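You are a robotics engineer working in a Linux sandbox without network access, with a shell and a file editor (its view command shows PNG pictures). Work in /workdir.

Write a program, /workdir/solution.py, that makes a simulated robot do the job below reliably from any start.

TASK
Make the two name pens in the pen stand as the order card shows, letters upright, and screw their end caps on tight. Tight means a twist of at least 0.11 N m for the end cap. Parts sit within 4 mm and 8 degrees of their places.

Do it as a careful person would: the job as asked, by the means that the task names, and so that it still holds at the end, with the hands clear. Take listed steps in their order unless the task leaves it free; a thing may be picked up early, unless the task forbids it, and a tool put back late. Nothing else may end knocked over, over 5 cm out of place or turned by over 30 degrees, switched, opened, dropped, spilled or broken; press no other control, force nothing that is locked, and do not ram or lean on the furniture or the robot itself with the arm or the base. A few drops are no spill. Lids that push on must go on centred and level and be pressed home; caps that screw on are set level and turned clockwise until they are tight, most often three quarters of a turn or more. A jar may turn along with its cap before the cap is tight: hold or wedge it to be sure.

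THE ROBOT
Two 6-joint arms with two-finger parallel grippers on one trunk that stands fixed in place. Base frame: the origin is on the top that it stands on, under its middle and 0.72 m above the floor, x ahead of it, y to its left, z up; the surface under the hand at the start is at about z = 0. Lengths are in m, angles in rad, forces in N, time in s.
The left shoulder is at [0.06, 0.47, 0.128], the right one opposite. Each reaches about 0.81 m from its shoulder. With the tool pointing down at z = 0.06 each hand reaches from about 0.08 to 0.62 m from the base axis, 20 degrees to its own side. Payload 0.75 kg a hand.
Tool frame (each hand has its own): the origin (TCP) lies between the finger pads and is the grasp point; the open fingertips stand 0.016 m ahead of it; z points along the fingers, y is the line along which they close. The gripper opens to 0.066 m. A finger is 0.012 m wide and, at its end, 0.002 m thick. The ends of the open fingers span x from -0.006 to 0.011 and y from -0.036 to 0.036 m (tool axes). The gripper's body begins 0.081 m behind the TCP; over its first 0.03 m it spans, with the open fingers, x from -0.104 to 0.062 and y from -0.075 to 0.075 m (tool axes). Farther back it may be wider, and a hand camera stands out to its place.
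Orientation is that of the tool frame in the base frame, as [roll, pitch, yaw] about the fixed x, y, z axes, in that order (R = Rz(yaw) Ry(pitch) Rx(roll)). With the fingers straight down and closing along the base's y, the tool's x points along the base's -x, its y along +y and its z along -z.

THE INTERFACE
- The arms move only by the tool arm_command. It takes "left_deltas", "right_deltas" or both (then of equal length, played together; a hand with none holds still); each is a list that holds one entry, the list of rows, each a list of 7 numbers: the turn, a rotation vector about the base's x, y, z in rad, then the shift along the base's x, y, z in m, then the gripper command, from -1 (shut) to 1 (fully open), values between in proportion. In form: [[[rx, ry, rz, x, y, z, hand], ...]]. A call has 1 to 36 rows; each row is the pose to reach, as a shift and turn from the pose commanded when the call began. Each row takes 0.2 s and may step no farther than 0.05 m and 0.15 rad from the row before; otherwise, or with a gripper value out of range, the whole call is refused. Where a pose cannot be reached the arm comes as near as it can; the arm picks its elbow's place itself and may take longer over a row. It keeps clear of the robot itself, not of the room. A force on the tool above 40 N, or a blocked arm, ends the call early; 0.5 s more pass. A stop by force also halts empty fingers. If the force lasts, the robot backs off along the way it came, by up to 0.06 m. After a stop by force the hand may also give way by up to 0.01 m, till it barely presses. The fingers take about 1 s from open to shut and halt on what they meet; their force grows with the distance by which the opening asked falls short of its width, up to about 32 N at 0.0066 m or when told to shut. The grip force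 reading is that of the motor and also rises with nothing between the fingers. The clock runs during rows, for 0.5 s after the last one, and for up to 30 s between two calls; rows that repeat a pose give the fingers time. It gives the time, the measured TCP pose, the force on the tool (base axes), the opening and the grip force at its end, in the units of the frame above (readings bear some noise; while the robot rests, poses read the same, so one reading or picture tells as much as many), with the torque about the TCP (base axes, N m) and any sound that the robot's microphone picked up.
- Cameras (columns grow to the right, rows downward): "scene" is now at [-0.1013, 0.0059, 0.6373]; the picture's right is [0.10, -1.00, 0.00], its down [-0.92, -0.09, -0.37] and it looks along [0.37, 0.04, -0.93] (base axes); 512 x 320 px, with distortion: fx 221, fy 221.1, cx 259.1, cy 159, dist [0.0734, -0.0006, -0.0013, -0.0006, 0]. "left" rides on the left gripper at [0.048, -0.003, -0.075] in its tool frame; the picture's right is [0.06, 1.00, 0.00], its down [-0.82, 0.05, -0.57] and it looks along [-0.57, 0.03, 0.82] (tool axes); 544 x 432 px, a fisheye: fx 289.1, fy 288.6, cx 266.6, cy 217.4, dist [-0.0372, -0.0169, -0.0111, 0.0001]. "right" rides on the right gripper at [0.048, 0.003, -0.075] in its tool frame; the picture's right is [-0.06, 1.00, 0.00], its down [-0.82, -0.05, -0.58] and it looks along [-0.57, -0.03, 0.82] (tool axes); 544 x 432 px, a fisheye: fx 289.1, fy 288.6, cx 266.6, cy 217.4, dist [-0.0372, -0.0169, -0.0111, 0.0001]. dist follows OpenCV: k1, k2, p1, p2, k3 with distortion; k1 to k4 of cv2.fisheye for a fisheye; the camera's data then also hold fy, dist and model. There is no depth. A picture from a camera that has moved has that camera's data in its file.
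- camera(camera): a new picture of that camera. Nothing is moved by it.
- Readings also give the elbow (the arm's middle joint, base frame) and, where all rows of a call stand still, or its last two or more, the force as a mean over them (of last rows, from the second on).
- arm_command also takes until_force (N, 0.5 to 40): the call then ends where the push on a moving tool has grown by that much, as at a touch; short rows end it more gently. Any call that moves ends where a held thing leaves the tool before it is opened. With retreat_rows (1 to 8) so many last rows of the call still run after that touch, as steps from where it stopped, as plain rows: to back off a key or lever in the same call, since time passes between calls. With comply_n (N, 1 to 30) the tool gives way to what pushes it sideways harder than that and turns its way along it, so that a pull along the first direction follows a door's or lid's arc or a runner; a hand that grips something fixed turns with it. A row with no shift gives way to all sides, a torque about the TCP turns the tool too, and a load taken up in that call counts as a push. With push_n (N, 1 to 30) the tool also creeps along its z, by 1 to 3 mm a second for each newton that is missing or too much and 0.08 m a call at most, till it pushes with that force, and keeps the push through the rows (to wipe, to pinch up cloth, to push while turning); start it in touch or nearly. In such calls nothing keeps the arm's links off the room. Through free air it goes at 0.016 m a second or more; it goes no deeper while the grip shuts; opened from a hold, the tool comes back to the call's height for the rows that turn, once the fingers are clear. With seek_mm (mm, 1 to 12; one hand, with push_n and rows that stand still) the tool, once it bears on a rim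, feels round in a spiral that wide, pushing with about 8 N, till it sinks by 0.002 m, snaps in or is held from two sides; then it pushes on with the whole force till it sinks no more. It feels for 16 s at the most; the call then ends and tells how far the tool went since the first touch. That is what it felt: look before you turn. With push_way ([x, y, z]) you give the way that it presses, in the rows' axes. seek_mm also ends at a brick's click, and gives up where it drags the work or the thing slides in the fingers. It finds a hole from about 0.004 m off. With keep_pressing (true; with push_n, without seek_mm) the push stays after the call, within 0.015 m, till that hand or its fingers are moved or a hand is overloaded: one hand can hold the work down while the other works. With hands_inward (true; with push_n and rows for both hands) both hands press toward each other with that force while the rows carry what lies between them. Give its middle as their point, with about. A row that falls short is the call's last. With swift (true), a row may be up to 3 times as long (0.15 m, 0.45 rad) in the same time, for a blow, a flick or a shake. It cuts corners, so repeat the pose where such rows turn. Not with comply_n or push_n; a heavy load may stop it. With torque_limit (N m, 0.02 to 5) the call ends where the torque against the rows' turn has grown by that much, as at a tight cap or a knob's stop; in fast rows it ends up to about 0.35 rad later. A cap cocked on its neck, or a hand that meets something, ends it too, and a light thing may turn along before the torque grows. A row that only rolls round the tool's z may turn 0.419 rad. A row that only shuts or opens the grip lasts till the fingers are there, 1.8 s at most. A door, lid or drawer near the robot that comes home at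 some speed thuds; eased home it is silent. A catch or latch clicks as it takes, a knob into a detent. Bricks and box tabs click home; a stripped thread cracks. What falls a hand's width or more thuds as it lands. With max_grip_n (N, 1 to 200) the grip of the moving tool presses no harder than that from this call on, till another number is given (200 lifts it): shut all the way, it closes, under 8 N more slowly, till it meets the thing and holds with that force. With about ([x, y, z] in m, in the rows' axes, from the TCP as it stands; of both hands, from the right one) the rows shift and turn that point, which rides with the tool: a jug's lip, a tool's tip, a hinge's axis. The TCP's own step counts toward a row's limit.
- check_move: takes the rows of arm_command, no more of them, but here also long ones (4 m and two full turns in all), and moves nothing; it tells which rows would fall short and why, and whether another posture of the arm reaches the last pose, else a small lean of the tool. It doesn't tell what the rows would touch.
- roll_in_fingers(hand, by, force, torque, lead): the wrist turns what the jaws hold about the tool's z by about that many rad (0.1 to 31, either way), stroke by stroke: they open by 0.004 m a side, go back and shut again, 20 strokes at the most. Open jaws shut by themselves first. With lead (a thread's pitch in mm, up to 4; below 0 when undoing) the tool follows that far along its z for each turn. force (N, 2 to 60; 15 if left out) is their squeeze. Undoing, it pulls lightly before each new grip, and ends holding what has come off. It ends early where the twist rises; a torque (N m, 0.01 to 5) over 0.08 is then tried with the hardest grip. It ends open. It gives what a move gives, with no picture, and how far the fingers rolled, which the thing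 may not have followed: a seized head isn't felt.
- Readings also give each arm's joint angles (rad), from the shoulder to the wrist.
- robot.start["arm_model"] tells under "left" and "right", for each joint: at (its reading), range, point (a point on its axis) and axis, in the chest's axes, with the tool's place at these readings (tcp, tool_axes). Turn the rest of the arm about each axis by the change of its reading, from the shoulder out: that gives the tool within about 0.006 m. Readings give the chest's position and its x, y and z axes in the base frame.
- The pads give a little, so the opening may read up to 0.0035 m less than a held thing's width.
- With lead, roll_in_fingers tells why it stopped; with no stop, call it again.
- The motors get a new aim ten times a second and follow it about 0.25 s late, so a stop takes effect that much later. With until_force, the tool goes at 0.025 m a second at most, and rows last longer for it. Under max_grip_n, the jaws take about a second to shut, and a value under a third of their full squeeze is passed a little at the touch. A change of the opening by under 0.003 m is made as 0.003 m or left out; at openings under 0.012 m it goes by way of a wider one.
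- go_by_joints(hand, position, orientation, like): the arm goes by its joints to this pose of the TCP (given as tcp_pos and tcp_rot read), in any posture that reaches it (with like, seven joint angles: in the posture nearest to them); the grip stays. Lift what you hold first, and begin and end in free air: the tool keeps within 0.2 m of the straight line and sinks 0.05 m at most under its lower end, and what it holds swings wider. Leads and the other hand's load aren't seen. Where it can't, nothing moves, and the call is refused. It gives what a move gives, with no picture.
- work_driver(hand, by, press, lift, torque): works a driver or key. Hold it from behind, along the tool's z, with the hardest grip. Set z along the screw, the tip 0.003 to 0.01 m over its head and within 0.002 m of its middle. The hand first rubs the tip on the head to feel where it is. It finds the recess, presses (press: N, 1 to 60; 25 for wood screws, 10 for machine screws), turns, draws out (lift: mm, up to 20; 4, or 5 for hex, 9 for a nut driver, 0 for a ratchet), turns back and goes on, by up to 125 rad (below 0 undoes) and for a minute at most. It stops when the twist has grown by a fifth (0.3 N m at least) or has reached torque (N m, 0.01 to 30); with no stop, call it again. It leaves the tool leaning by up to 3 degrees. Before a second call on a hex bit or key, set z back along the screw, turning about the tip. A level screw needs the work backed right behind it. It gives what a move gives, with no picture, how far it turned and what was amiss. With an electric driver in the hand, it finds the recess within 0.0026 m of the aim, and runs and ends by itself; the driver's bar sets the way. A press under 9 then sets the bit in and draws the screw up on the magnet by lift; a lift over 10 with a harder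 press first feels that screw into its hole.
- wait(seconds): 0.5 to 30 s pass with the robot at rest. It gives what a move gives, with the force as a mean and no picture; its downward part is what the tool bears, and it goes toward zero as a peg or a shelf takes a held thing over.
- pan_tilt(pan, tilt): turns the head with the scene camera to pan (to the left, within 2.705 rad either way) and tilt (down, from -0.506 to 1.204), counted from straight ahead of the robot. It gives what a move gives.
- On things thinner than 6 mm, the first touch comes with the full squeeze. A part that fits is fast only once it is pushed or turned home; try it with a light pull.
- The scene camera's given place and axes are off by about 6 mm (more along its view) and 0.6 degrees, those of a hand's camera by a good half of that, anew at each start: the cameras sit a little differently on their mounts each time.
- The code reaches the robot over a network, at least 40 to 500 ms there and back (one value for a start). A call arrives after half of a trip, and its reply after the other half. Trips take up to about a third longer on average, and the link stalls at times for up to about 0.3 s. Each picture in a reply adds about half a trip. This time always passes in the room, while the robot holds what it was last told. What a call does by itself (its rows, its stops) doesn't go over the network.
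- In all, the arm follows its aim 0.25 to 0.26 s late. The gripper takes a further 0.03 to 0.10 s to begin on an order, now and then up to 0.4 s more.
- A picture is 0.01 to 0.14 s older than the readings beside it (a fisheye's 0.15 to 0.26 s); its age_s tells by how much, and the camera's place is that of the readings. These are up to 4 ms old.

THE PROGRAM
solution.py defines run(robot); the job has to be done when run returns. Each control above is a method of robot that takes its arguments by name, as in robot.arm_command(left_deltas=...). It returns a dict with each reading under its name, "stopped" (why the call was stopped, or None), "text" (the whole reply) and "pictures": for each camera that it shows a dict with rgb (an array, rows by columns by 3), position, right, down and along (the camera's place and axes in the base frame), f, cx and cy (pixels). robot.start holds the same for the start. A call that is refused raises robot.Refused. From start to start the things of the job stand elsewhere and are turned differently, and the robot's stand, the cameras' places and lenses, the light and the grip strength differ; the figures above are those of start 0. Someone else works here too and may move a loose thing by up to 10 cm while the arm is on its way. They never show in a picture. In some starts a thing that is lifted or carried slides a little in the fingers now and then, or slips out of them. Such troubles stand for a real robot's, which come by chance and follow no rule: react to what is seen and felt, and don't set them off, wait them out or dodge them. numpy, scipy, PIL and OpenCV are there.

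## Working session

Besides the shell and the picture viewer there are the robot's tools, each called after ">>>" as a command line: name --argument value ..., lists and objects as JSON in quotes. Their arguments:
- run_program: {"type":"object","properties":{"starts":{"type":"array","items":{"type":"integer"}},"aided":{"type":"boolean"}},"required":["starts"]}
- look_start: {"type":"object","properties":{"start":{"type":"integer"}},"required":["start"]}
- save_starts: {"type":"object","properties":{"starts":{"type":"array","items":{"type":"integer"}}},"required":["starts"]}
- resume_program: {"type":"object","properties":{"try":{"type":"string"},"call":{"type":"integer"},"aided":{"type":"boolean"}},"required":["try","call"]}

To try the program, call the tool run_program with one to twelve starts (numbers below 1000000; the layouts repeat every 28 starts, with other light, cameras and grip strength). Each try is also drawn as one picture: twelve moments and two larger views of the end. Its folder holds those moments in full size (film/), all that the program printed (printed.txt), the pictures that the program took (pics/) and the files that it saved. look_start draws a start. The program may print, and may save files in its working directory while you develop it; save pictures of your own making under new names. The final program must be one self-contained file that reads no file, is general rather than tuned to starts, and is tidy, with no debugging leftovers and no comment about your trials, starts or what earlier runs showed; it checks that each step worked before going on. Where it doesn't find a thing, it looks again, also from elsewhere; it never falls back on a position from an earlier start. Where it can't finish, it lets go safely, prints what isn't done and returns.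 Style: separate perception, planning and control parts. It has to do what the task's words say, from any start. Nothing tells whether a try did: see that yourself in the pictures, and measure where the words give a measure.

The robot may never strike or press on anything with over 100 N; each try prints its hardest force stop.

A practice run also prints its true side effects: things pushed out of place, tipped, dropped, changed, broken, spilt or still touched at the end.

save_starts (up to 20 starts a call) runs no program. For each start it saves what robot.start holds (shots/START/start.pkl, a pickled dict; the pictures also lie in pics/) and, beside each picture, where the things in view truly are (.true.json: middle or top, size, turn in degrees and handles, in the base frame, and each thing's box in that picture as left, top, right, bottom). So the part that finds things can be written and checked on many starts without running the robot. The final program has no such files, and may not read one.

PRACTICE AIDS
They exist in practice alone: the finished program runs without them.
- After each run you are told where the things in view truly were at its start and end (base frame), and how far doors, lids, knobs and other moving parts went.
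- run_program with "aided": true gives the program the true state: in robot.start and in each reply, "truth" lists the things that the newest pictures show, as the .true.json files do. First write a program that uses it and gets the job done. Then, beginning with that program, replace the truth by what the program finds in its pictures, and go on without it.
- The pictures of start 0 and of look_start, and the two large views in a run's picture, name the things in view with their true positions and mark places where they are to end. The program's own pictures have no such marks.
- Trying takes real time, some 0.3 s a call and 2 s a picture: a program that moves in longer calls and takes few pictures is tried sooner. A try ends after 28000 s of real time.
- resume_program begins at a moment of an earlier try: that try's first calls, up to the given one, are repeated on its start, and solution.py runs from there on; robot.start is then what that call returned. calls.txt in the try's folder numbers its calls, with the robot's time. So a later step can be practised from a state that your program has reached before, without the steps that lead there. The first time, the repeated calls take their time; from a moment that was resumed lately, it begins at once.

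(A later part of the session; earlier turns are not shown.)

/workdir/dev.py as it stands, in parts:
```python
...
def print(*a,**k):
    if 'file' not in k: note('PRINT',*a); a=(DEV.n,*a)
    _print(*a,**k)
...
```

```bash
cd /workdir && sed -n 2000,2430p solution.py
```

```text
    return turn


def pick(shop, arm, part, tool, item=None):
    """Take a part from the table with the tool in about this frame, if it proves to be this entry of the order."""
    shop.bench.tried.append((part.position, tool))
    shop.park(arm.partner)
    arm.ask_opening(open_width(part.kind))
    hold, up = hold_for(part, tool), way_up(arm, part.position)
    shop.enter(arm, part.position - tool @ hold.point + HOVER * up, tool)
    tool = inspect(shop, arm, part, 0.008, 0.9) @ tool
    arm.glide(part.position - tool @ hold.point + 0.018 * up, tool)
    tool = inspect(shop, arm, part, 0.004, 0.7) @ tool
    if item and part not in shop.bench.offers(item):
        raise Trouble(f"this bead is no {item}")
    with suppress(FellShort):
        arm.glide(part.position - tool @ hold.point + 0.007 * up, tool)
        arm.centre(hold.point, part.position, 0.001, hover=0.006, tries=4)
    with suppress(FellShort):
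        arm.dip(hold.point, arm.point(hold.point)[2] - part.position[2])
        arm.centre(hold.point, part.position, 0.0015, tries=3)
    inspect(shop, arm, part, 0.004, 0.6)
    if np.linalg.norm(arm.point(hold.point) - part.position) > 0.007:
        raise Trouble(f"the fingers do not get round the {part.kind.name}")
    arm.set_opening(0.0)
    tcp, tool = arm.pose()
    place = (part.position - tcp) @ tool
    shop.bench.parts.remove(part)
    if not grips_well(arm, part.kind, ASKEW):
        raise Lost(part.kind, part.position)
    square = axis_turn(2, wrap(heading(tool[:, 1]) - square_heading(part.frame), np.pi / 2) * (part.kind is not PINK))
    arm.hold = Hold(part.kind, place * [1, 0, 1], tool.T @ square @ part.frame, part)
    arm.way_out = tcp + HOVER * up, tool
    arm.leave()
    check_hold(arm, arm.look())


def check_hold(arm, view):
    """See that the part is still in the fingers, and follow it if it has slid."""
    hold = arm.hold
    if not still_holds(arm):
        raise Trouble(f"the {hold.kind.name} has slipped")
    if hold.kind not in PENS:
        fit = find_in_hand(view, hold, arm.opening, 0.003)
        if fit.score > 0.4 and np.linalg.norm(fit.position - hold.point) > 0.002:
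            hold.point = fit.position


def set_aside(shop, arm, pen):
    """Put the held part down where it can be taken well for its pen, or else back where it lay."""
    shop.park(arm.partner)
    hold = arm.hold
    stop = shop.planner(pen).resting_place(arm, hold, shop.rng)[1] or hold.origin
    position, tool = hold.tool_pose(stop.position, stop.frame)
    shop.enter(arm, position + HOVER * UP, tool)
    check_hold(arm, arm.look())
    arm.glide(stop.position - tool @ hold.point + 0.008 * UP, tool)
    arm.dip(hold.point, arm.point(hold.point)[2] - stop.position[2] + 0.002)
    stop.position[:2], stop.frame, stop.letters = arm.point(hold.point)[:2], settled(stop.frame), hold.origin.letters
    release(arm)
    shop.bench.parts.append(stop)
    arm.leave()


def release(arm):
    """Open gently at first, so that the part is not flicked."""
    arm.set_opening(arm.hold.kind.width + 0.008)
    arm.set_opening(open_width(arm.hold.kind))
    arm.hold = None


# ---- Standing a pen in its hole


def stand_pen(shop, arm, pen):
    hold, hole, witness = arm.hold, shop.bench.holes[pen], arm.partner
    witness.ask_opening(witness.FULL_OPENING)
    foot, (tool, q) = hold.foot(), shop.planner(pen).for_standing(arm, hold, shop.rng)
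    if q is None:
        raise Trouble("the pen cannot be brought over its hole as it is held")
    shop.enter(arm, hole - tool @ foot + 0.045 * UP, tool)
    shop.travel(witness, q)

    def measure(holes=None):
        views = [arm.look(), witness.look()]
        holes = holes or [refine_hole([view], hole, 0.003 * picture_axes(view, hole)) for view in views]
        error = barrel_error(views, holes, hole, arm.point(foot))
        if error is None:
            raise Trouble("the barrel is not to be seen over its hole")
        return holes, arm.pose()[1].T @ (hole + error[0] - arm.point(foot)), rotation(error[1]) @ arm.pose()[1]

    for height in (0.026, 0.01):
        arm.glide(hole + height * UP - tool @ foot, tool)
        holes, slip, tool = measure()
        foot = foot + slip
    for attempt in range(8):
        goal = hole + 0.00025 * np.sqrt(attempt) * level(2.4 * attempt)
        for _ in range(3):
            arm.centre(foot, goal, 0.0003, hover=0.0025)
            slip = measure(holes)[1]
            foot = foot + slip - (slip @ tool[2]) * tool[2]
            if arm.aside(foot, goal) < 0.00045:
                break
        arm.dip(foot, 0.01)
        if arm.point(foot)[2] < hole[2] - 0.004:
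            break
        arm.dip(foot, -0.003)
    else:
        raise Trouble("the barrel does not go into its hole")
    for depth in (0.015, 0.024):
        arm.glide(goal - depth * UP - tool @ foot, tool, pace=0.12)
    if arm.point(foot)[2] > hole[2] - 0.014:
        raise Trouble("the barrel sticks in its hole")
    release(arm)
    shop.bench.stacks[pen] = []
    arm.way_out = arm.pose()[0] + way_back(tool), tool
    arm.leave()


# ---- Threading a bead


def look_from_sides(arm, position, tool):
    """Two pictures, from either side of this pose."""
    views = []
    for side in sorted((1, -1), key=lambda side: -side * (arm.pose()[0] - position) @ tool[:, 1]):
        arm.glide(position + side * SIDE_STEP * tool[:, 1], tool, pace=0.5)
        views.append(arm.look())
    return views


def lower_onto_rod(arm, hole, bare):
    """Find the rod's tip, set the held bead over it, and take it down the bare length of the rod."""
    hold, tool = arm.hold, arm.way_out[1]
    for attempt in range(8):
        views = look_from_sides(arm, *arm.way_out)
        check_hold(arm, views[-1])
        foot, rod = hold.foot(), find_tip(views, hole * [1, 1, 0] + ROD_TOP * UP, bare)
        if rod.score < 0.44 - 0.03 * attempt:
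            continue
        arm.glide(rod.position + 0.012 * UP - tool @ foot, tool, pace=0.4)
        tip = refine_tip([*views, arm.look()], rod, bare).position
        arm.centre(foot, tip + 0.0006 * np.sqrt(attempt) * level(2.4 * attempt), 0.0005, hover=0.004)
        arm.dip(foot, 0.012)
        if arm.point(foot)[2] < tip[2] - 0.0045:
            break
        arm.glide(*arm.way_out)
    else:
        raise Trouble("the bead does not go onto its rod")
    depth = min(bare - 0.004, THREAD_DEPTH)
    arm.glide(tip + ((hole - tip) * [1, 1, 0] / 0.11 - UP) * depth - tool @ foot, tool, pace=0.15)
    if arm.point(foot)[2] > tip[2] - 0.6 * depth:
        raise Trouble("the bead sticks on its rod")


def thread(shop, arm, pen, item):
    bench, kind, hole = shop.bench, arm.hold.kind, shop.bench.holes[pen]
    cost, frame = least(*shop.planner(pen).at_pen(arm, arm.hold))
    if not np.isfinite(cost):
        raise Trouble("the bead does not fit over its rod as it is held")
    position, tool = arm.hold.tool_pose(hole * [1, 1, 0] + (ROD_TOP + 0.035) * UP, frame)
    shop.reach(arm, position + SIDE_STEP * tool[:, 1], tool)
    arm.way_out = position, tool
    try:
        lower_onto_rod(arm, hole, ROD_TOP - bench.stack_top(pen))
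    except Trouble:
        if still_holds(arm):
            raise
    release(arm)
    arm.glide(position, tool, pace=0.4)
    place = hole * [1, 1, 0] + (bench.stack_top(pen) + kind.height / 2) * UP
    threaded = any(tops_stack(look_from_sides(arm, *pose), kind, place) for pose in shop.planner(pen).for_checking(arm, place))
    arm.way_out = None
    if not threaded:
        raise Lost(kind, hole * [1, 1, 0])
    bench.stacks[pen].append(item)


# ---- Screwing a cap on

TIGHT = 0.15    # N m, with a margin over what the task asks
LIFT = 0.035    # by which the shoulder raises the hand clear of a cap


def steady(shop, arm, pen, tool):
    """Take hold of a standing pen's barrel."""
    middle = shop.bench.holes[pen] * [1, 1, 0] + (SEATED + PEN_GRIP) * UP
    back = -unit(tool[:, 2] * [1, 1, 0])
    arm.ask_opening(open_width(CAP))
    shop.enter(arm, middle - tool @ STEADY_POINT + 0.04 * back, tool)
    arm.glide(middle - tool @ STEADY_POINT, tool)
    for _ in range(3):
        fit = find_barrel(arm.look(), middle - 0.013 * UP)
        miss = (fit.position + 0.013 * fit.frame[:, 2] - arm.point(STEADY_POINT)) @ tool[:, 1]
        if abs(miss) < 0.0006:
            break
        arm.nudge(STEADY_POINT, miss * tool[:, 1])
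    arm.set_opening(0.0)
    if not grips_well(arm, pen):
        raise Trouble("the fingers missed the barrel")


def stroke(arm):
    """Turn clockwise through the wrist's range; tells whether the torque ended the turn."""
    try:
        arm.twist(STROKE, torque_limit=TIGHT)
    except Stopped as stop:
        if "torque" not in str(stop):
            raise
        return True
    return False


def find_stack_top(arm, bead, top):
    """The middle of the last bead's upper face, seen from both ends of the wrist's range."""
    views = []
    for angle in (STROKE, -STROKE):
        arm.twist(angle)
        views.append(arm.look())
    if arm.hold:
        check_hold(arm, views[-1])
    fit = find_on_rod(views, bead, top - bead.height / 2 * UP, arm.opening, 0.003)
    if fit.score < 0.25:
        raise Trouble(f"the {bead.name} is not to be seen on its pen")
    return fit.position + bead.height / 2 * UP


def come_down(arm, point, goal, hover):
    """Swing down by the shoulder until a point of the upright tool hovers over the goal."""
    tool = tool_frame(0.0)
    tool = axis_turn(2, heading(arm.pose()[1][:, 1]) - heading(tool[:, 1])) @ tool
    arm.follow([arm.kin.raised(arm.kin.joints(goal - tool @ point, tool), hover)], 0.25)


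def start_cap(arm, bead, top):
    """Set the held cap on the rod and turn it until a pull shows that the thread has it."""
    helper = arm.partner
    for attempt in range(6):
        top, foot = find_stack_top(arm, bead, top), arm.hold.foot()
        tip = top + 0.005 * UP + 0.0005 * np.sqrt(attempt) * level(2.4 * attempt)
        come_down(arm, foot, tip, 0.008)
        arm.centre(foot, tip, 0.0005, hover=0.003)
        arm.dip(foot, 0.009)
        cocked = stroke(arm)
        if cocked:
            arm.twist(-STROKE)
        gap = arm.point(foot)[2] - helper.point(STEADY_POINT)[2]
        arm.dip(foot, -0.012)
        if arm.point(foot)[2] - helper.point(STEADY_POINT)[2] < gap + 0.005:
            arm.dip(foot, 0.005)
            arm.step(np.zeros(6))
            return top
        arm.follow([arm.kin.raised(arm.q, LIFT - 0.012)], 0.3)
    raise Trouble("the cap does not take to its thread")


def regrip(arm, bead, top):
    """Turn the open hand back and shut it on the cap again."""
    arm.twist(-STROKE)
    for _ in range(3):
        fit = find_on_rod([arm.look()], bead, top - bead.height / 2 * UP, arm.opening)
        goal = fit.position + (bead.height / 2 + 0.002) * UP
        miss = goal - arm.point(CAP_HOLD.foot())
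        if np.linalg.norm(miss[:2]) < 0.001 and abs(miss[2]) < 0.0015:
            break
        arm.centre(CAP_HOLD.foot(), goal, 0.0007, tries=5)
        if np.linalg.norm(miss) < 0.004:
            break
    arm.set_opening(0.0)
    return grips_well(arm, CAP)


def tighten(arm, bead, top):
    """Turn stroke by stroke, until the torque ends one stroke and, soon after its start, the next."""
    resisted = False
    for _ in range(18):
        arm.set_opening(open_width(CAP))
        if regrip(arm, bead, top):
            resisted, resisted_before = stroke(arm), resisted
            arm.step(np.zeros(6))
            if resisted and resisted_before and arm.q[5] < 1.2 - STROKE:
                return arm.set_opening(open_width(CAP))
    raise Trouble("the cap does not get tight")


def screw(shop, arm, pen):
    """Screw the held cap on, or go on with the one that the pen has, while the other hand steadies the barrel."""
    bench, helper, bead = shop.bench, arm.partner, ORDER[pen][-1]
    cost, seated, helper_tool = shop.planner(pen).for_screwing(arm, arm.hold or CAP_HOLD)
    if not np.isfinite(cost):
        raise Trouble("there is no room to screw the cap on as it is held")
    top = bench.holes[pen] * [1, 1, 0] + (ROD_TOP - ROD_LENGTH + sum(kind_of(item).height for item in ORDER[pen])) * UP
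    shop.park(arm)
    steady(shop, helper, pen, helper_tool)
    if not arm.hold:
        arm.ask_opening(open_width(CAP))
    shop.travel(arm, arm.kin.raised(seated, LIFT))
    try:
        if arm.hold:
            top, arm.hold = start_cap(arm, bead, top), None
            bench.stacks[pen].append(CAP)
        else:
            top = find_stack_top(arm, bead, top)
            come_down(arm, CAP_HOLD.foot(), top, 0.002)
        tighten(arm, bead, top)
    finally:
        arm.way_out = arm.kin.pose(arm.kin.raised(arm.q, LIFT))
    bench.finished.append(pen)
    arm.leave()
    shop.park(arm)
    helper.set_opening(open_width(CAP))
    helper.leave()


# ---- The job

ATTEMPTS = 9


def name_of(item):
    return f"letter bead {item}" if isinstance(item, str) else item.name


def fetch(shop, pen, item):
    """Get a part of this sort into a hand, held so that it can go onto the pen; gives that arm."""
    for _ in range(4):
        if not shop.bench.offers(item):
            shop.search(kind_of(item))
        plans = [(shop.planner(pen, part).plan(shop.rng), part) for part in shop.bench.offers(item)]
        if not plans:
            raise Trouble(f"no {name_of(item)} is to be found")
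        plan, part = min(plans, key=lambda entry: entry[0].cost)
        if not np.isfinite(plan.cost):
            shop.bench.parts.remove(part)    # it may have been mistaken, so the next attempt searches anew
            raise Trouble(f"no hand can bring the {name_of(item)} to its place")
        pick(shop, plan.arm, part, plan.tool, item)
        if plan.direct and grips_well(plan.arm, part.kind):
            return plan.arm
        set_aside(shop, plan.arm, pen)
    raise Trouble(f"the {name_of(item)} does not come within reach")


def make_room(shop):
    """Move the parts that could hardly be taken once the pens stand."""
    for part in list(shop.bench.parts):
        pen = shop.bench.pen_of(part) or shop.bench.order[-1]
        plan = shop.planner(pen, part).plan_ahead(shop.rng)
        if plan:
            pick(shop, plan.arm, part, plan.tool)
            set_aside(shop, plan.arm, pen)


def missing(bench, pen):
    """What is still to go to a pen's place in the stand, in order."""
    return [pen, *ORDER[pen], CAP][len(bench.stacks[pen]) + 1 if pen in bench.stacks else 0:]


def advance(shop, pen):
    """Do the next step on a pen."""
    item = next(iter(missing(shop.bench, pen)), None)
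    if item is None:
        screw(shop, min(shop.arms, key=lambda arm: shop.planner(pen).for_screwing(arm, CAP_HOLD)[0]), pen)
    elif item is pen:
        stand_pen(shop, fetch(shop, pen, item), pen)
    elif item is CAP:
        screw(shop, fetch(shop, pen, item), pen)
    else:
        thread(shop, fetch(shop, pen, item), pen, item)


def recover(shop, pen, trouble):
    """Get both hands free and clear, and look for what has gone missing."""
    lost = trouble if isinstance(trouble, Lost) else None
    for arm in shop.arms:
        if arm.hold:
            arm.set_opening(0.0)
            if not still_holds(arm):
                lost, arm.hold = Lost(arm.hold.kind, arm.pose()[0] * [1, 1, 0]), None
        if not arm.hold and arm.grip == -1:
            arm.set_opening(max(arm.opening + 0.012, 0.03))
    for arm in shop.arms:
        arm.leave()
    for arm in shop.arms:
        if arm.hold:
            set_aside(shop, arm, pen)
    if lost:
        shop.search(lost.kind, lost.place)


def persist(shop, pen, step):
    """Try a step until it works, with a recovery after each failure; tells whether it did."""
    trouble = None
    for _ in range(ATTEMPTS):
        try:
            if trouble or any(arm.hold for arm in shop.arms):
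                recover(shop, pen, trouble)
            step()
            return True
        except Trouble as new_trouble:
            trouble = new_trouble
            print(f"Trouble with the {pen.name}: {trouble}")
    with suppress(Trouble):
        recover(shop, pen, None)
    return False


def assemble(shop):
    bench = shop.bench
    bench.order = choose_order(shop.arms, bench)
    persist(shop, bench.order[0], lambda: make_room(shop))
    for pen in bench.order:
        while pen not in bench.finished and persist(shop, pen, lambda: advance(shop, pen)):
            pass


def run(robot):
    shop = Workshop(robot)
    try:
        shop.survey()
        assemble(shop)
    except Trouble as trouble:
        print(f"Cannot go on: {trouble}")
    for arm in shop.arms:
        with suppress(Trouble):
            shop.park(arm)
    for pen in PENS:
        if pen not in shop.bench.finished:
            print(f"Not done on the {pen.name}:", ", ".join([*map(name_of, missing(shop.bench, pen)), "tightening the cap"]))
```

```bash
cd /workdir && cp solution.py old/final_070.py && cp -r src old/src_070 && md5sum solution.py
```

```text
fcbfe7f387b92fb9b78d301ca17cd6d7  solution.py
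```

>>> run_program --starts '[105,111,114,115,117,118,119,121,123,124,125,127]'

```text
start 105: the program ran to its end; ended at 1286 s after 898 calls; force stops 0; side effects: none; picture: runs/070_start105/film.png
truly, at the start (base frame, m): teal pen middle [0.313, -0.149, 0.006], turned -177.0 degrees; letter bead middle [0.344, 0.085, 0.008], turned -12.0 degrees; letter bead middle [0.339, 0.135, 0.008], turned -92.0 degrees; letter bead middle [0.378, 0.402, 0.008], turned 113.0 degrees; letter bead middle [0.103, 0.045, 0.008], turned -78.0 degrees; letter bead middle [0.192, 0.398, 0.008], turned -11.0 degrees; letter bead middle [0.328, 0.312, 0.008], turned 7.0 degrees; pink round bead middle [0.262, 0.231, 0.007], turned 175.0 degrees; purple pen middle [0.407, -0.11, 0.006], turned -179.0 degrees; yellow round bead middle [0.116, -0.257, 0.011], turned -86.0 degrees; letter bead middle [0.296, 0.404, 0.008], turned 131.0 degrees; letter bead middle [0.312, 0.543, 0.008], turned -15.0 degrees; letter bead middle [0.402, 0.174, 0.008], turned 93.0 degrees; letter bead middle [0.18, 0.275, 0.008], turned 88.0 degrees; yellow round bead middle [0.185, 0.153, 0.011], turned -32.0 degrees; end cap middle [0.207, -0.08, 0.007], turned -120.0 degrees
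truly, at the end (base frame, m): teal pen middle [0.271, 0.144, 0.099], turned 171.0 degrees; letter bead middle [0.271, 0.144, 0.091], turned 142.0 degrees; letter bead middle [0.271, 0.143, 0.136], turned 80.0 degrees; letter bead middle [0.271, 0.143, 0.151], turned 82.0 degrees; letter bead middle [0.272, 0.143, 0.166], turned -98.0 degrees; pink round bead middle [0.272, 0.143, 0.181], turned -86.0 degrees; purple pen middle [0.27, 0.053, 0.099], turned -119.0 degrees; yellow round bead middle [0.269, 0.053, 0.095], turned 148.0 degrees; letter bead middle [0.27, 0.053, 0.113], turned -122.0 degrees; letter bead middle [0.27, 0.052, 0.128], turned 59.0 degrees; letter bead middle [0.27, 0.053, 0.143], turned 59.0 degrees; letter bead middle [0.27, 0.052, 0.158], turned -121.0 degrees; yellow round bead middle [0.27, 0.052, 0.177], turned -50.0 degrees; end cap middle [0.271, 0.143, 0.196], turned -166.0 degrees; end cap middle [0.27, 0.052, 0.196], turned -147.0 degrees; sticky notes middle [0.67, -0.46, 0.005], turned -73.0 degrees
Trouble with the teal pen: the letter bead is not where it was

start 111: the program ran to its end; ended at 1416 s after 940 calls; force stops 0; side effects: none; picture: runs/070_start111/film.png
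truly, at the start (base frame, m): teal pen middle [0.268, -0.303, 0.006], turned 169.0 degrees; letter bead middle [0.434, 0.036, 0.008], turned 152.0 degrees; letter bead middle [0.344, -0.012, 0.008], turned -20.0 degrees; letter bead middle [0.037, 0.26, 0.008], turned -51.0 degrees; letter bead middle [0.442, 0.274, 0.008], turned -38.0 degrees; letter bead middle [0.319, 0.177, 0.008], turned -19.0 degrees; letter bead middle [0.178, -0.051, 0.008], turned 147.0 degrees; pink round bead middle [0.323, -0.125, 0.007], turned -98.0 degrees; purple pen middle [0.354, -0.281, 0.006], turned -167.0 degrees; yellow round bead middle [0.416, -0.216, 0.011], turned -96.0 degrees; letter bead middle [0.127, 0.178, 0.008], turned 34.0 degrees; letter bead middle [0.315, 0.078, 0.008], turned 55.0 degrees; letter bead middle [0.367, 0.353, 0.008], turned 37.0 degrees; letter bead middle [0.199, 0.001, 0.008], turned -54.0 degrees; yellow round bead middle [0.21, -0.229, 0.011], turned 176.0 degrees; end cap middle [0.131, -0.359, 0.007], turned 30.0 degrees
truly, at the end (base frame, m): teal pen middle [0.27, -0.005, 0.099], turned 162.0 degrees; letter bead middle [0.271, -0.005, 0.151], turned 90.0 degrees; letter bead middle [0.271, -0.005, 0.106], turned -179.0 degrees; letter bead middle [0.27, -0.005, 0.121], turned 91.0 degrees; letter bead middle [0.271, -0.005, 0.136], turned -90.0 degrees; letter bead middle [0.27, -0.005, 0.091], turned -174.0 degrees; letter bead middle [0.271, -0.005, 0.166], turned 91.0 degrees; pink round bead middle [0.271, -0.005, 0.181], turned 73.0 degrees; purple pen middle [0.269, -0.094, 0.099], turned 110.0 degrees; yellow round bead middle [0.269, -0.094, 0.095], turned -9.0 degrees; letter bead middle [0.269, -0.095, 0.113], turned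 -93.0 degrees; letter bead middle [0.269, -0.094, 0.143], turned 91.0 degrees; letter bead middle [0.269, -0.094, 0.128], turned 91.0 degrees; letter bead middle [0.269, -0.094, 0.158], turned 1.0 degrees; yellow round bead middle [0.268, -0.094, 0.177], turned 31.0 degrees; end cap middle [0.271, -0.005, 0.196], turned 147.0 degrees
Trouble with the teal pen: the letter bead is not where it was

start 114: the program ran to its end; ended at 1354 s after 874 calls; force stops 0; side effects: none; picture: runs/070_start114/film.png
truly, at the start (base frame, m): teal pen middle [0.302, -0.265, 0.006], turned 180.0 degrees; letter bead middle [0.365, 0.041, 0.008], turned 6.0 degrees; letter bead middle [0.287, 0.193, 0.008], turned -123.0 degrees; letter bead middle [0.274, 0.147, 0.008], turned -139.0 degrees; letter bead middle [0.163, 0.142, 0.008], turned 24.0 degrees; letter bead middle [0.362, 0.081, 0.008], turned 112.0 degrees; letter bead middle [0.38, -0.049, 0.008], turned -133.0 degrees; pink round bead middle [0.123, -0.031, 0.007], turned 83.0 degrees; purple pen middle [0.376, -0.255, 0.006], turned -179.0 degrees; yellow round bead middle [0.435, 0.027, 0.011], turned 15.0 degrees; letter bead middle [0.336, 0.289, 0.008], turned 173.0 degrees; letter bead middle [0.108, 0.288, 0.008], turned -69.0 degrees; letter bead middle [0.405, 0.157, 0.008], turned 41.0 degrees; letter bead middle [0.275, -0.134, 0.008], turned -150.0 degrees; yellow round bead middle [0.448, -0.118, 0.011], turned 35.0 degrees; end cap middle [0.105, -0.269, 0.007], turned 154.0 degrees
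truly, at the end (base frame, m): teal pen middle [0.269, 0.045, 0.099], turned 146.0 degrees; letter bead middle [0.268, 0.045, 0.151], turned 71.0 degrees; letter bead middle [0.269, 0.044, 0.106], turned -113.0 degrees; letter bead middle [0.268, 0.045, 0.136], turned -114.0 degrees; letter bead middle [0.268, 0.045, 0.121], turned -111.0 degrees; letter bead middle [0.269, 0.045, 0.091], turned 67.0 degrees; letter bead middle [0.268, 0.045, 0.166], turned -27.0 degrees; pink round bead middle [0.268, 0.045, 0.181], turned 152.0 degrees; purple pen middle [0.271, -0.044, 0.099], turned 97.0 degrees; yellow round bead middle [0.271, -0.044, 0.095], turned -69.0 degrees; letter bead middle [0.271, -0.044, 0.113], turned -36.0 degrees; letter bead middle [0.272, -0.042, 0.143], turned 146.0 degrees; letter bead middle [0.271, -0.043, 0.128], turned -126.0 degrees; letter bead middle [0.272, -0.042, 0.158], turned 144.0 degrees; yellow round bead middle [0.272, -0.042, 0.177], turned 136.0 degrees; end cap middle [0.272, -0.041, 0.196], turned -126.0 degrees

start 115: the program ran to its end; ended at 1560 s after 946 calls; force stops 0; side effects: none; picture: runs/070_start115/film.png
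truly, at the start (base frame, m): teal pen middle [0.16, -0.124, 0.006], turned 158.0 degrees; letter bead middle [0.197, 0.517, 0.008], turned 28.0 degrees; letter bead middle [0.366, 0.292, 0.008], turned 151.0 degrees; letter bead middle [0.416, 0.495, 0.008], turned 88.0 degrees; letter bead middle [0.329, 0.127, 0.008], turned -16.0 degrees; letter bead middle [0.106, 0.342, 0.008], turned 19.0 degrees; letter bead middle [0.131, 0.044, 0.008], turned 68.0 degrees; pink round bead middle [0.031, -0.211, 0.007], turned 7.0 degrees; purple pen middle [0.282, -0.136, 0.006], turned 173.0 degrees; yellow round bead middle [0.196, -0.281, 0.011], turned -52.0 degrees; letter bead middle [0.324, 0.288, 0.008], turned 96.0 degrees; letter bead middle [0.105, 0.09, 0.008], turned 17.0 degrees; letter bead middle [0.071, 0.285, 0.008], turned -16.0 degrees; letter bead middle [0.289, 0.11, 0.008], turned -54.0 degrees; yellow round bead middle [0.055, -0.071, 0.011], turned -103.0 degrees; end cap middle [0.152, -0.286, 0.007], turned -67.0 degrees
truly, at the end (base frame, m): teal pen middle [0.221, 0.145, 0.099], turned -120.0 degrees; letter bead middle [0.221, 0.145, 0.091], turned 150.0 degrees; letter bead middle [0.221, 0.145, 0.106], turned 60.0 degrees; letter bead middle [0.221, 0.145, 0.121], turned 151.0 degrees; letter bead middle [0.222, 0.145, 0.136], turned 60.0 degrees; letter bead middle [0.222, 0.145, 0.151], turned -120.0 degrees; letter bead middle [0.222, 0.145, 0.166], turned 149.0 degrees; pink round bead middle [0.222, 0.146, 0.181], turned -145.0 degrees; purple pen middle [0.22, 0.057, 0.099], turned -108.0 degrees; yellow round bead middle [0.22, 0.057, 0.095], turned 160.0 degrees; letter bead middle [0.22, 0.057, 0.113], turned -58.0 degrees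; letter bead middle [0.22, 0.058, 0.128], turned -48.0 degrees; letter bead middle [0.219, 0.059, 0.143], turned -136.0 degrees; letter bead middle [0.219, 0.059, 0.158], turned 40.0 degrees; yellow round bead middle [0.219, 0.06, 0.177], turned 178.0 degrees; end cap middle [0.219, 0.06, 0.196], turned -61.0 degrees

start 117: the program ran to its end; ended at 1267 s after 891 calls; force stops 0; side effects: none; picture: runs/070_start117/film.png
truly, at the start (base frame, m): teal pen middle [0.195, -0.182, 0.006], turned 179.0 degrees; letter bead middle [0.275, 0.442, 0.008], turned -138.0 degrees; letter bead middle [0.245, 0.177, 0.008], turned -145.0 degrees; letter bead middle [0.184, 0.285, 0.008], turned -165.0 degrees; letter bead middle [0.479, 0.311, 0.008], turned 133.0 degrees; letter bead middle [0.448, 0.081, 0.008], turned 51.0 degrees; letter bead middle [0.425, 0.01, 0.008], turned 116.0 degrees; pink round bead middle [0.123, -0.364, 0.007], turned 38.0 degrees; purple pen middle [0.291, -0.23, 0.006], turned -179.0 degrees; yellow round bead middle [0.4, -0.148, 0.011], turned 112.0 degrees; letter bead middle [0.361, 0.165, 0.008], turned 141.0 degrees; letter bead middle [0.127, 0.14, 0.008], turned -49.0 degrees; letter bead middle [0.133, 0.212, 0.008], turned 179.0 degrees; letter bead middle [0.37, 0.036, 0.008], turned 20.0 degrees; yellow round bead middle [0.349, -0.076, 0.011], turned 15.0 degrees; end cap middle [0.14, -0.008, 0.007], turned 78.0 degrees
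truly, at the end (base frame, m): teal pen middle [0.273, 0.096, 0.099], turned 143.0 degrees; letter bead middle [0.272, 0.095, 0.091], turned -115.0 degrees; letter bead middle [0.273, 0.096, 0.106], turned -102.0 degrees; letter bead middle [0.273, 0.096, 0.121], turned -124.0 degrees; letter bead middle [0.274, 0.096, 0.136], turned -38.0 degrees; letter bead middle [0.274, 0.096, 0.151], turned -41.0 degrees; letter bead middle [0.275, 0.097, 0.166], turned 49.0 degrees; pink round bead middle [0.276, 0.097, 0.181], turned 128.0 degrees; purple pen middle [0.268, 0.005, 0.099], turned 98.0 degrees; yellow round bead middle [0.266, 0.006, 0.177], turned 159.0 degrees; letter bead middle [0.268, 0.005, 0.113], turned -155.0 degrees; letter bead middle [0.267, 0.006, 0.128], turned -65.0 degrees; letter bead middle [0.267, 0.006, 0.143], turned -62.0 degrees; letter bead middle [0.266, 0.006, 0.158], turned -62.0 degrees; yellow round bead middle [0.268, 0.006, 0.095], turned -127.0 degrees; end cap middle [0.276, 0.097, 0.196], turned 43.0 degrees
Trouble with the purple pen: the yellow bead is not where it was

start 118: the program ran to its end; ended at 1411 s after 911 calls; force stops 0; side effects: none; picture: runs/070_start118/film.png
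truly, at the start (base frame, m): teal pen middle [0.393, -0.365, 0.006], turned 180.0 degrees; letter bead middle [0.208, 0.013, 0.008], turned 103.0 degrees; letter bead middle [0.384, 0.219, 0.008], turned 19.0 degrees; letter bead middle [0.233, 0.148, 0.008], turned -134.0 degrees; letter bead middle [0.24, 0.188, 0.008], turned -133.0 degrees; letter bead middle [0.159, 0.219, 0.008], turned -114.0 degrees; letter bead middle [0.157, -0.048, 0.008], turned -121.0 degrees; pink round bead middle [0.396, -0.203, 0.007], turned 153.0 degrees; purple pen middle [0.348, -0.269, 0.006], turned -173.0 degrees; yellow round bead middle [0.334, -0.064, 0.011], turned 47.0 degrees; letter bead middle [0.381, 0.096, 0.008], turned 1.0 degrees; letter bead middle [0.358, 0.007, 0.008], turned 169.0 degrees; letter bead middle [0.2, 0.073, 0.008], turned -143.0 degrees; letter bead middle [0.407, 0.009, 0.008], turned -81.0 degrees; yellow round bead middle [0.159, -0.322, 0.011], turned 83.0 degrees; end cap middle [0.065, -0.111, 0.007], turned 142.0 degrees
truly, at the end (base frame, m): teal pen middle [0.269, -0.053, 0.099], turned 165.0 degrees; letter bead middle [0.268, -0.052, 0.151], turned 11.0 degrees; letter bead middle [0.269, -0.053, 0.106], turned 98.0 degrees; letter bead middle [0.269, -0.053, 0.121], turned 99.0 degrees; letter bead middle [0.268, -0.052, 0.136], turned 100.0 degrees; letter bead middle [0.269, -0.054, 0.091], turned 9.0 degrees; letter bead middle [0.268, -0.052, 0.166], turned -79.0 degrees; pink round bead middle [0.268, -0.052, 0.181], turned 49.0 degrees; purple pen middle [0.271, -0.142, 0.099], turned 123.0 degrees; yellow round bead middle [0.271, -0.137, 0.177], turned -37.0 degrees; letter bead middle [0.271, -0.141, 0.113],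 turned -101.0 degrees; letter bead middle [0.271, -0.139, 0.143], turned -102.0 degrees; letter bead middle [0.271, -0.14, 0.128], turned 168.0 degrees; letter bead middle [0.271, -0.138, 0.158], turned 169.0 degrees; yellow round bead middle [0.271, -0.142, 0.095], turned -101.0 degrees; end cap middle [0.268, -0.051, 0.196], turned -17.0 degrees
Trouble with the teal pen: the bead sticks on its rod

start 119: the program ran to its end; ended at 1264 s after 883 calls; force stops 0; side effects: none; picture: runs/070_start119/film.png
truly, at the start (base frame, m): teal pen middle [0.306, -0.164, 0.006], turned -179.0 degrees; letter bead middle [0.375, 0.207, 0.008], turned -78.0 degrees; letter bead middle [0.198, 0.241, 0.008], turned -144.0 degrees; letter bead middle [0.203, 0.353, 0.008], turned -101.0 degrees; letter bead middle [0.163, 0.395, 0.008], turned -119.0 degrees; letter bead middle [0.39, 0.254, 0.008], turned 63.0 degrees; letter bead middle [0.177, 0.025, 0.008], turned -164.0 degrees; pink round bead middle [0.382, 0.027, 0.007], turned 150.0 degrees; purple pen middle [0.388, -0.241, 0.006], turned -159.0 degrees; yellow round bead middle [0.042, -0.157, 0.011], turned -137.0 degrees; letter bead middle [0.269, 0.393, 0.008], turned 18.0 degrees; letter bead middle [0.391, 0.422, 0.008], turned -35.0 degrees; letter bead middle [0.32, 0.215, 0.008], turned -156.0 degrees; letter bead middle [0.186, 0.089, 0.008], turned 139.0 degrees; yellow round bead middle [0.064, -0.06, 0.011], turned -161.0 degrees; end cap middle [0.25, -0.071, 0.007], turned -155.0 degrees
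truly, at the end (base frame, m): teal pen middle [0.271, 0.092, 0.099], turned -123.0 degrees; letter bead middle [0.272, 0.09, 0.166], turned 56.0 degrees; purple pen middle [0.272, 0.004, 0.099], turned -75.0 degrees; yellow round bead middle [0.272, 0.004, 0.095], turned 81.0 degrees; letter bead middle [0.273, 0.003, 0.113], turned -89.0 degrees; letter bead middle [0.274, 0.003, 0.143], turned 93.0 degrees; letter bead middle [0.273, 0.003, 0.128], turned 3.0 degrees; letter bead middle [0.274, 0.003, 0.158], turned -178.0 degrees; yellow round bead middle [0.275, 0.003, 0.177], turned 157.0 degrees; end cap middle [0.271, 0.089, 0.196], turned -58.0 degrees; end cap middle [0.275, 0.002, 0.196], turned -180.0 degrees
Trouble with the teal pen: the letter bead is not where it was

start 121: the program ran to its end; ended at 1676 s after 1056 calls; force stops 0; side effects: none; picture: runs/070_start121/film.png
truly, at the start (base frame, m): teal pen middle [0.205, -0.243, 0.006], turned -163.0 degrees; letter bead middle [0.229, 0.389, 0.008], turned -98.0 degrees; letter bead middle [0.216, 0.203, 0.008], turned 173.0 degrees; letter bead middle [0.096, 0.211, 0.008], turned -37.0 degrees; letter bead middle [0.379, 0.332, 0.008], turned 172.0 degrees; letter bead middle [0.281, 0.319, 0.008], turned -53.0 degrees; letter bead middle [0.449, 0.12, 0.008], turned 150.0 degrees; pink round bead middle [0.494, -0.112, 0.007], turned 22.0 degrees; purple pen middle [0.316, -0.125, 0.006], turned 169.0 degrees; yellow round bead middle [0.227, -0.1, 0.011], turned -2.0 degrees; letter bead middle [0.105, 0.009, 0.008], turned 10.0 degrees; letter bead middle [0.334, 0.19, 0.008], turned -70.0 degrees; letter bead middle [0.194, -0.056, 0.008], turned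 153.0 degrees; letter bead middle [0.417, 0.334, 0.008], turned -158.0 degrees; yellow round bead middle [0.451, 0.057, 0.011], turned -154.0 degrees; end cap middle [0.135, -0.17, 0.007], turned -179.0 degrees
truly, at the end (base frame, m): teal pen middle [0.27, 0.097, 0.099], turned -124.0 degrees; letter bead middle [0.27, 0.098, 0.151], turned 135.0 degrees; letter bead middle [0.271, 0.099, 0.166], turned 127.0 degrees; pink round bead middle [0.271, 0.099, 0.181], turned -56.0 degrees; purple pen middle [0.271, 0.004, 0.099], turned -77.0 degrees; yellow round bead middle [0.271, 0.003, 0.095], turned -77.0 degrees; letter bead middle [0.272, 0.003, 0.113], turned -92.0 degrees; letter bead middle [0.272, 0.003, 0.143], turned 88.0 degrees; letter bead middle [0.272, 0.003, 0.128], turned -92.0 degrees; letter bead middle [0.272, 0.003, 0.158], turned -92.0 degrees; yellow round bead middle [0.272, 0.003, 0.177], turned -129.0 degrees; end cap middle [0.27, 0.099, 0.196], turned -14.0 degrees; end cap middle [0.272, 0.003, 0.196], turned -169.0 degrees; order card middle [0.596, 0.182, 0.133], turned -91.0 degrees
Trouble with the purple pen: the barrel does not go into its hole
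Trouble with the purple pen: the bead does not go onto its rod

start 123: the program ran to its end; ended at 1112 s after 819 calls; force stops 0; side effects: none; picture: runs/070_start123/film.png
truly, at the start (base frame, m): teal pen middle [0.157, -0.103, 0.006], turned 167.0 degrees; letter bead middle [0.148, 0.27, 0.008], turned -63.0 degrees; letter bead middle [0.304, 0.3, 0.008], turned 11.0 degrees; letter bead middle [0.292, 0.231, 0.008], turned -148.0 degrees; letter bead middle [0.344, 0.313, 0.008], turned 107.0 degrees; letter bead middle [0.4, 0.414, 0.008], turned 122.0 degrees; letter bead middle [0.101, 0.286, 0.008], turned -37.0 degrees; pink round bead middle [0.375, 0.142, 0.007], turned -60.0 degrees; purple pen middle [0.327, -0.086, 0.006], turned -175.0 degrees; yellow round bead middle [0.032, -0.102, 0.011], turned 0.0 degrees; letter bead middle [0.29, 0.07, 0.008], turned -30.0 degrees; letter bead middle [0.13, 0.102, 0.008], turned 66.0 degrees; letter bead middle [0.336, 0.15, 0.008], turned -120.0 degrees; letter bead middle [0.06, 0.06, 0.008], turned 145.0 degrees; yellow round bead middle [0.218, -0.023, 0.011], turned -105.0 degrees; end cap middle [0.219, -0.272, 0.007], turned -19.0 degrees
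truly, at the end (base frame, m): teal pen middle [0.219, 0.197, 0.099], turned 172.0 degrees; letter bead middle [0.217, 0.199, 0.151], turned 172.0 degrees; letter bead middle [0.219, 0.198, 0.106], turned 83.0 degrees; letter bead middle [0.218, 0.199, 0.136], turned -10.0 degrees; letter bead middle [0.218, 0.198, 0.121], turned -7.0 degrees; letter bead middle [0.219, 0.197, 0.091], turned 163.0 degrees; letter bead middle [0.217, 0.2, 0.166], turned 172.0 degrees; pink round bead middle [0.217, 0.2, 0.181], turned -157.0 degrees; purple pen middle [0.22, 0.108, 0.099], turned -58.0 degrees; yellow round bead middle [0.219, 0.111, 0.177], turned -58.0 degrees; letter bead middle [0.22, 0.108, 0.113], turned -164.0 degrees; letter bead middle [0.22, 0.11, 0.143], turned 18.0 degrees; letter bead middle [0.22, 0.109, 0.128], turned -162.0 degrees; letter bead middle [0.22, 0.111, 0.158], turned -72.0 degrees; yellow round bead middle [0.22, 0.108, 0.095], turned -64.0 degrees; end cap middle [0.219, 0.112, 0.196], turned -87.0 degrees

start 124: the program ran to its end; ended at 1571 s after 879 calls; force stops 0; side effects: none; picture: runs/070_start124/film.png
truly, at the start (base frame, m): teal pen middle [0.23, -0.195, 0.006], turned -160.0 degrees; letter bead middle [0.34, 0.145, 0.008], turned -89.0 degrees; letter bead middle [0.268, 0.323, 0.008], turned 79.0 degrees; letter bead middle [0.262, 0.228, 0.008], turned -61.0 degrees; letter bead middle [0.263, 0.37, 0.008], turned 10.0 degrees; letter bead middle [0.39, 0.173, 0.008], turned 150.0 degrees; letter bead middle [0.354, 0.291, 0.008], turned -154.0 degrees; pink round bead middle [0.338, 0.182, 0.007], turned 122.0 degrees; purple pen middle [0.446, -0.171, 0.006], turned 179.0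 degrees; yellow round bead middle [0.144, -0.141, 0.011], turned -133.0 degrees; letter bead middle [0.428, 0.149, 0.008], turned 16.0 degrees; letter bead middle [0.399, 0.065, 0.008], turned -48.0 degrees; letter bead middle [0.099, 0.024, 0.008], turned 108.0 degrees; letter bead middle [0.157, 0.071, 0.008], turned 51.0 degrees; yellow round bead middle [0.256, -0.063, 0.011], turned -146.0 degrees; end cap middle [0.222, 0.045, 0.007], turned 158.0 degrees
truly, at the end (base frame, m): teal pen middle [0.271, 0.143, 0.099], turned 171.0 degrees; letter bead middle [0.272, 0.143, 0.106], turned 174.0 degrees; letter bead middle [0.272, 0.142, 0.121], turned -98.0 degrees; letter bead middle [0.272, 0.143, 0.091], turned 91.0 degrees; letter bead middle [0.273, 0.141, 0.166], turned -6.0 degrees; purple pen middle [0.27, 0.053, 0.099], turned -118.0 degrees; yellow round bead middle [0.27, 0.053, 0.095], turned 110.0 degrees; letter bead middle [0.271, 0.052, 0.113], turned -24.0 degrees; letter bead middle [0.27, 0.051, 0.143], turned -21.0 degrees; letter bead middle [0.271, 0.052, 0.128], turned -24.0 degrees; letter bead middle [0.271, 0.051, 0.158], turned -20.0 degrees; yellow round bead middle [0.271, 0.05, 0.177], turned 107.0 degrees; end cap middle [0.27, 0.05, 0.196], turned 90.0 degrees; end cap middle [0.273, 0.14, 0.196], turned 89.0 degrees; order card middle [0.578, 0.238, 0.133], turned -97.0 degrees
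Trouble with the teal pen: the letter bead is not where it was

start 125: the program ran to its end; ended at 1483 s after 892 calls; force stops 0; side effects: none; picture: runs/070_start125/film.png
truly, at the start (base frame, m): teal pen middle [0.297, -0.107, 0.006], turned -174.0 degrees; letter bead middle [0.381, 0.384, 0.008], turned -64.0 degrees; letter bead middle [0.345, 0.032, 0.008], turned 146.0 degrees; letter bead middle [0.369, 0.302, 0.008], turned 11.0 degrees; letter bead middle [0.265, 0.288, 0.008], turned 79.0 degrees; letter bead middle [0.038, 0.195, 0.008], turned -53.0 degrees; letter bead middle [0.113, 0.127, 0.008], turned 151.0 degrees; pink round bead middle [0.162, -0.292, 0.007], turned -90.0 degrees; purple pen middle [0.363, -0.11, 0.006], turned -171.0 degrees; yellow round bead middle [0.463, -0.181, 0.011], turned 100.0 degrees; letter bead middle [0.439, 0.109, 0.008], turned -67.0 degrees; letter bead middle [0.149, 0.302, 0.008], turned 114.0 degrees; letter bead middle [0.197, 0.189, 0.008], turned 88.0 degrees; letter bead middle [0.438, -0.053, 0.008], turned -63.0 degrees; yellow round bead middle [0.178, 0.041, 0.011], turned 144.0 degrees; end cap middle [0.03, -0.188, 0.007], turned 152.0 degrees
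truly, at the end (base frame, m): teal pen middle [0.271, 0.144, 0.099], turned -150.0 degrees; letter bead middle [0.272, 0.144, 0.091], turned -174.0 degrees; letter bead middle [0.272, 0.143, 0.106], turned -89.0 degrees; letter bead middle [0.272, 0.143, 0.121], turned -80.0 degrees; letter bead middle [0.273, 0.142, 0.166], turned 11.0 degrees; purple pen middle [0.27, 0.057, 0.099], turned -118.0 degrees; yellow round bead middle [0.271, 0.057, 0.095], turned 13.0 degrees; letter bead middle [0.271, 0.057, 0.113], turned -121.0 degrees; letter bead middle [0.271, 0.058, 0.143], turned 61.0 degrees; letter bead middle [0.271, 0.057, 0.128], turned 61.0 degrees; letter bead middle [0.271, 0.059, 0.158], turned -28.0 degrees; yellow round bead middle [0.271, 0.059, 0.177], turned -180.0 degrees; end cap middle [0.273, 0.142, 0.196], turned 137.0 degrees; end cap middle [0.271, 0.059, 0.196], turned -37.0 degrees; sticky notes middle [0.67, -0.46, 0.005], turned -73.0 degrees

start 127: the program ran to its end; ended at 1316 s after 846 calls; force stops 0; side effects: none; picture: runs/070_start127/film.png
truly, at the start (base frame, m): teal pen middle [0.231, -0.19, 0.006], turned -173.0 degrees; letter bead middle [0.141, 0.09, 0.008], turned -157.0 degrees; letter bead middle [0.354, 0.147, 0.008], turned -111.0 degrees; letter bead middle [0.133, 0.23, 0.008], turned 20.0 degrees; letter bead middle [0.196, 0.274, 0.008], turned 3.0 degrees; letter bead middle [0.286, 0.144, 0.008], turned -160.0 degrees; letter bead middle [0.263, 0.308, 0.008], turned -172.0 degrees; pink round bead middle [0.046, 0.118, 0.007], turned -15.0 degrees; purple pen middle [0.315, -0.105, 0.006], turned 154.0 degrees; yellow round bead middle [0.042, -0.107, 0.011],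 turned -143.0 degrees; letter bead middle [0.317, 0.098, 0.008], turned 55.0 degrees; letter bead middle [-0.015, 0.079, 0.008], turned 22.0 degrees; letter bead middle [0.249, 0.196, 0.008], turned -163.0 degrees; letter bead middle [0.072, 0.057, 0.008], turned 146.0 degrees; yellow round bead middle [0.07, -0.171, 0.011], turned 137.0 degrees; end cap middle [0.176, -0.162, 0.007], turned 61.0 degrees
truly, at the end (base frame, m): teal pen middle [0.221, 0.096, 0.099], turned -118.0 degrees; letter bead middle [0.222, 0.097, 0.151], turned 155.0 degrees; letter bead middle [0.221, 0.096, 0.106], turned -117.0 degrees; letter bead middle [0.222, 0.096, 0.121], turned -118.0 degrees; letter bead middle [0.222, 0.096, 0.136], turned 153.0 degrees; letter bead middle [0.22, 0.096, 0.091], turned -28.0 degrees; letter bead middle [0.223, 0.097, 0.166], turned -114.0 degrees; pink round bead middle [0.223, 0.097, 0.181], turned 12.0 degrees; purple pen middle [0.223, 0.003, 0.099], turned -81.0 degrees; yellow round bead middle [0.225, 0.002, 0.177], turned 102.0 degrees; letter bead middle [0.223, 0.003, 0.113], turned 81.0 degrees; letter bead middle [0.224, 0.002, 0.143], turned 79.0 degrees; letter bead middle [0.224, 0.003, 0.128], turned -9.0 degrees; letter bead middle [0.224, 0.002, 0.158], turned -102.0 degrees; yellow round bead middle [0.222, 0.004, 0.095], turned 46.0 degrees; end cap middle [0.222, 0.097, 0.196], turned 120.0 degrees
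```

```bash
cd /workdir && md5sum solution.py && ls runs/070_start105 runs/070_start105/film && python3 -c "
from PIL import Image
print(Image.open('runs/070_start105/film.png').size)
import glob
for f in sorted(glob.glob('runs/070_start105/film/*')): print(f, Image.open(f).size)
"; for d in runs/070_*; do echo $d; cat $d/printed.txt | tail -5; done
```

```text
fcbfe7f387b92fb9b78d301ca17cd6d7  solution.py
runs/070_start105:
calls.txt
film
film.png
pics
printed.txt
solution.py

runs/070_start105/film:
00_0s.png
01_34s.png
02_79s.png
03_128s.png
04_211s.png
05_305s.png
06_470s.png
07_645s.png
08_843s.png
09_990s.png
10_1156s.png
11_1286s.png
(1280, 1000)
runs/070_start105/film/00_0s.png (640, 400)
runs/070_start105/film/01_34s.png (640, 400)
runs/070_start105/film/02_79s.png (640, 400)
runs/070_start105/film/03_128s.png (640, 400)
runs/070_start105/film/04_211s.png (640, 400)
runs/070_start105/film/05_305s.png (640, 400)
runs/070_start105/film/06_470s.png (640, 400)
runs/070_start105/film/07_645s.png (640, 400)
runs/070_start105/film/08_843s.png (640, 400)
runs/070_start105/film/09_990s.png (640, 400)
runs/070_start105/film/10_1156s.png (640, 400)
runs/070_start105/film/11_1286s.png (640, 400)
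runs/070_start105
Trouble with the teal pen: the letter bead is not where it was
runs/070_start111
Trouble with the teal pen: the letter bead is not where it was
runs/070_start114
runs/070_start115
runs/070_start117
Trouble with the purple pen: the yellow bead is not where it was
runs/070_start118
Trouble with the teal pen: the bead sticks on its rod
runs/070_start119
Trouble with the teal pen: the letter bead is not where it was
runs/070_start121
Trouble with the purple pen: the barrel does not go into its hole
Trouble with the purple pen: the bead does not go onto its rod
runs/070_start123
runs/070_start124
Trouble with the teal pen: the letter bead is not where it was
runs/070_start125
runs/070_start127
```

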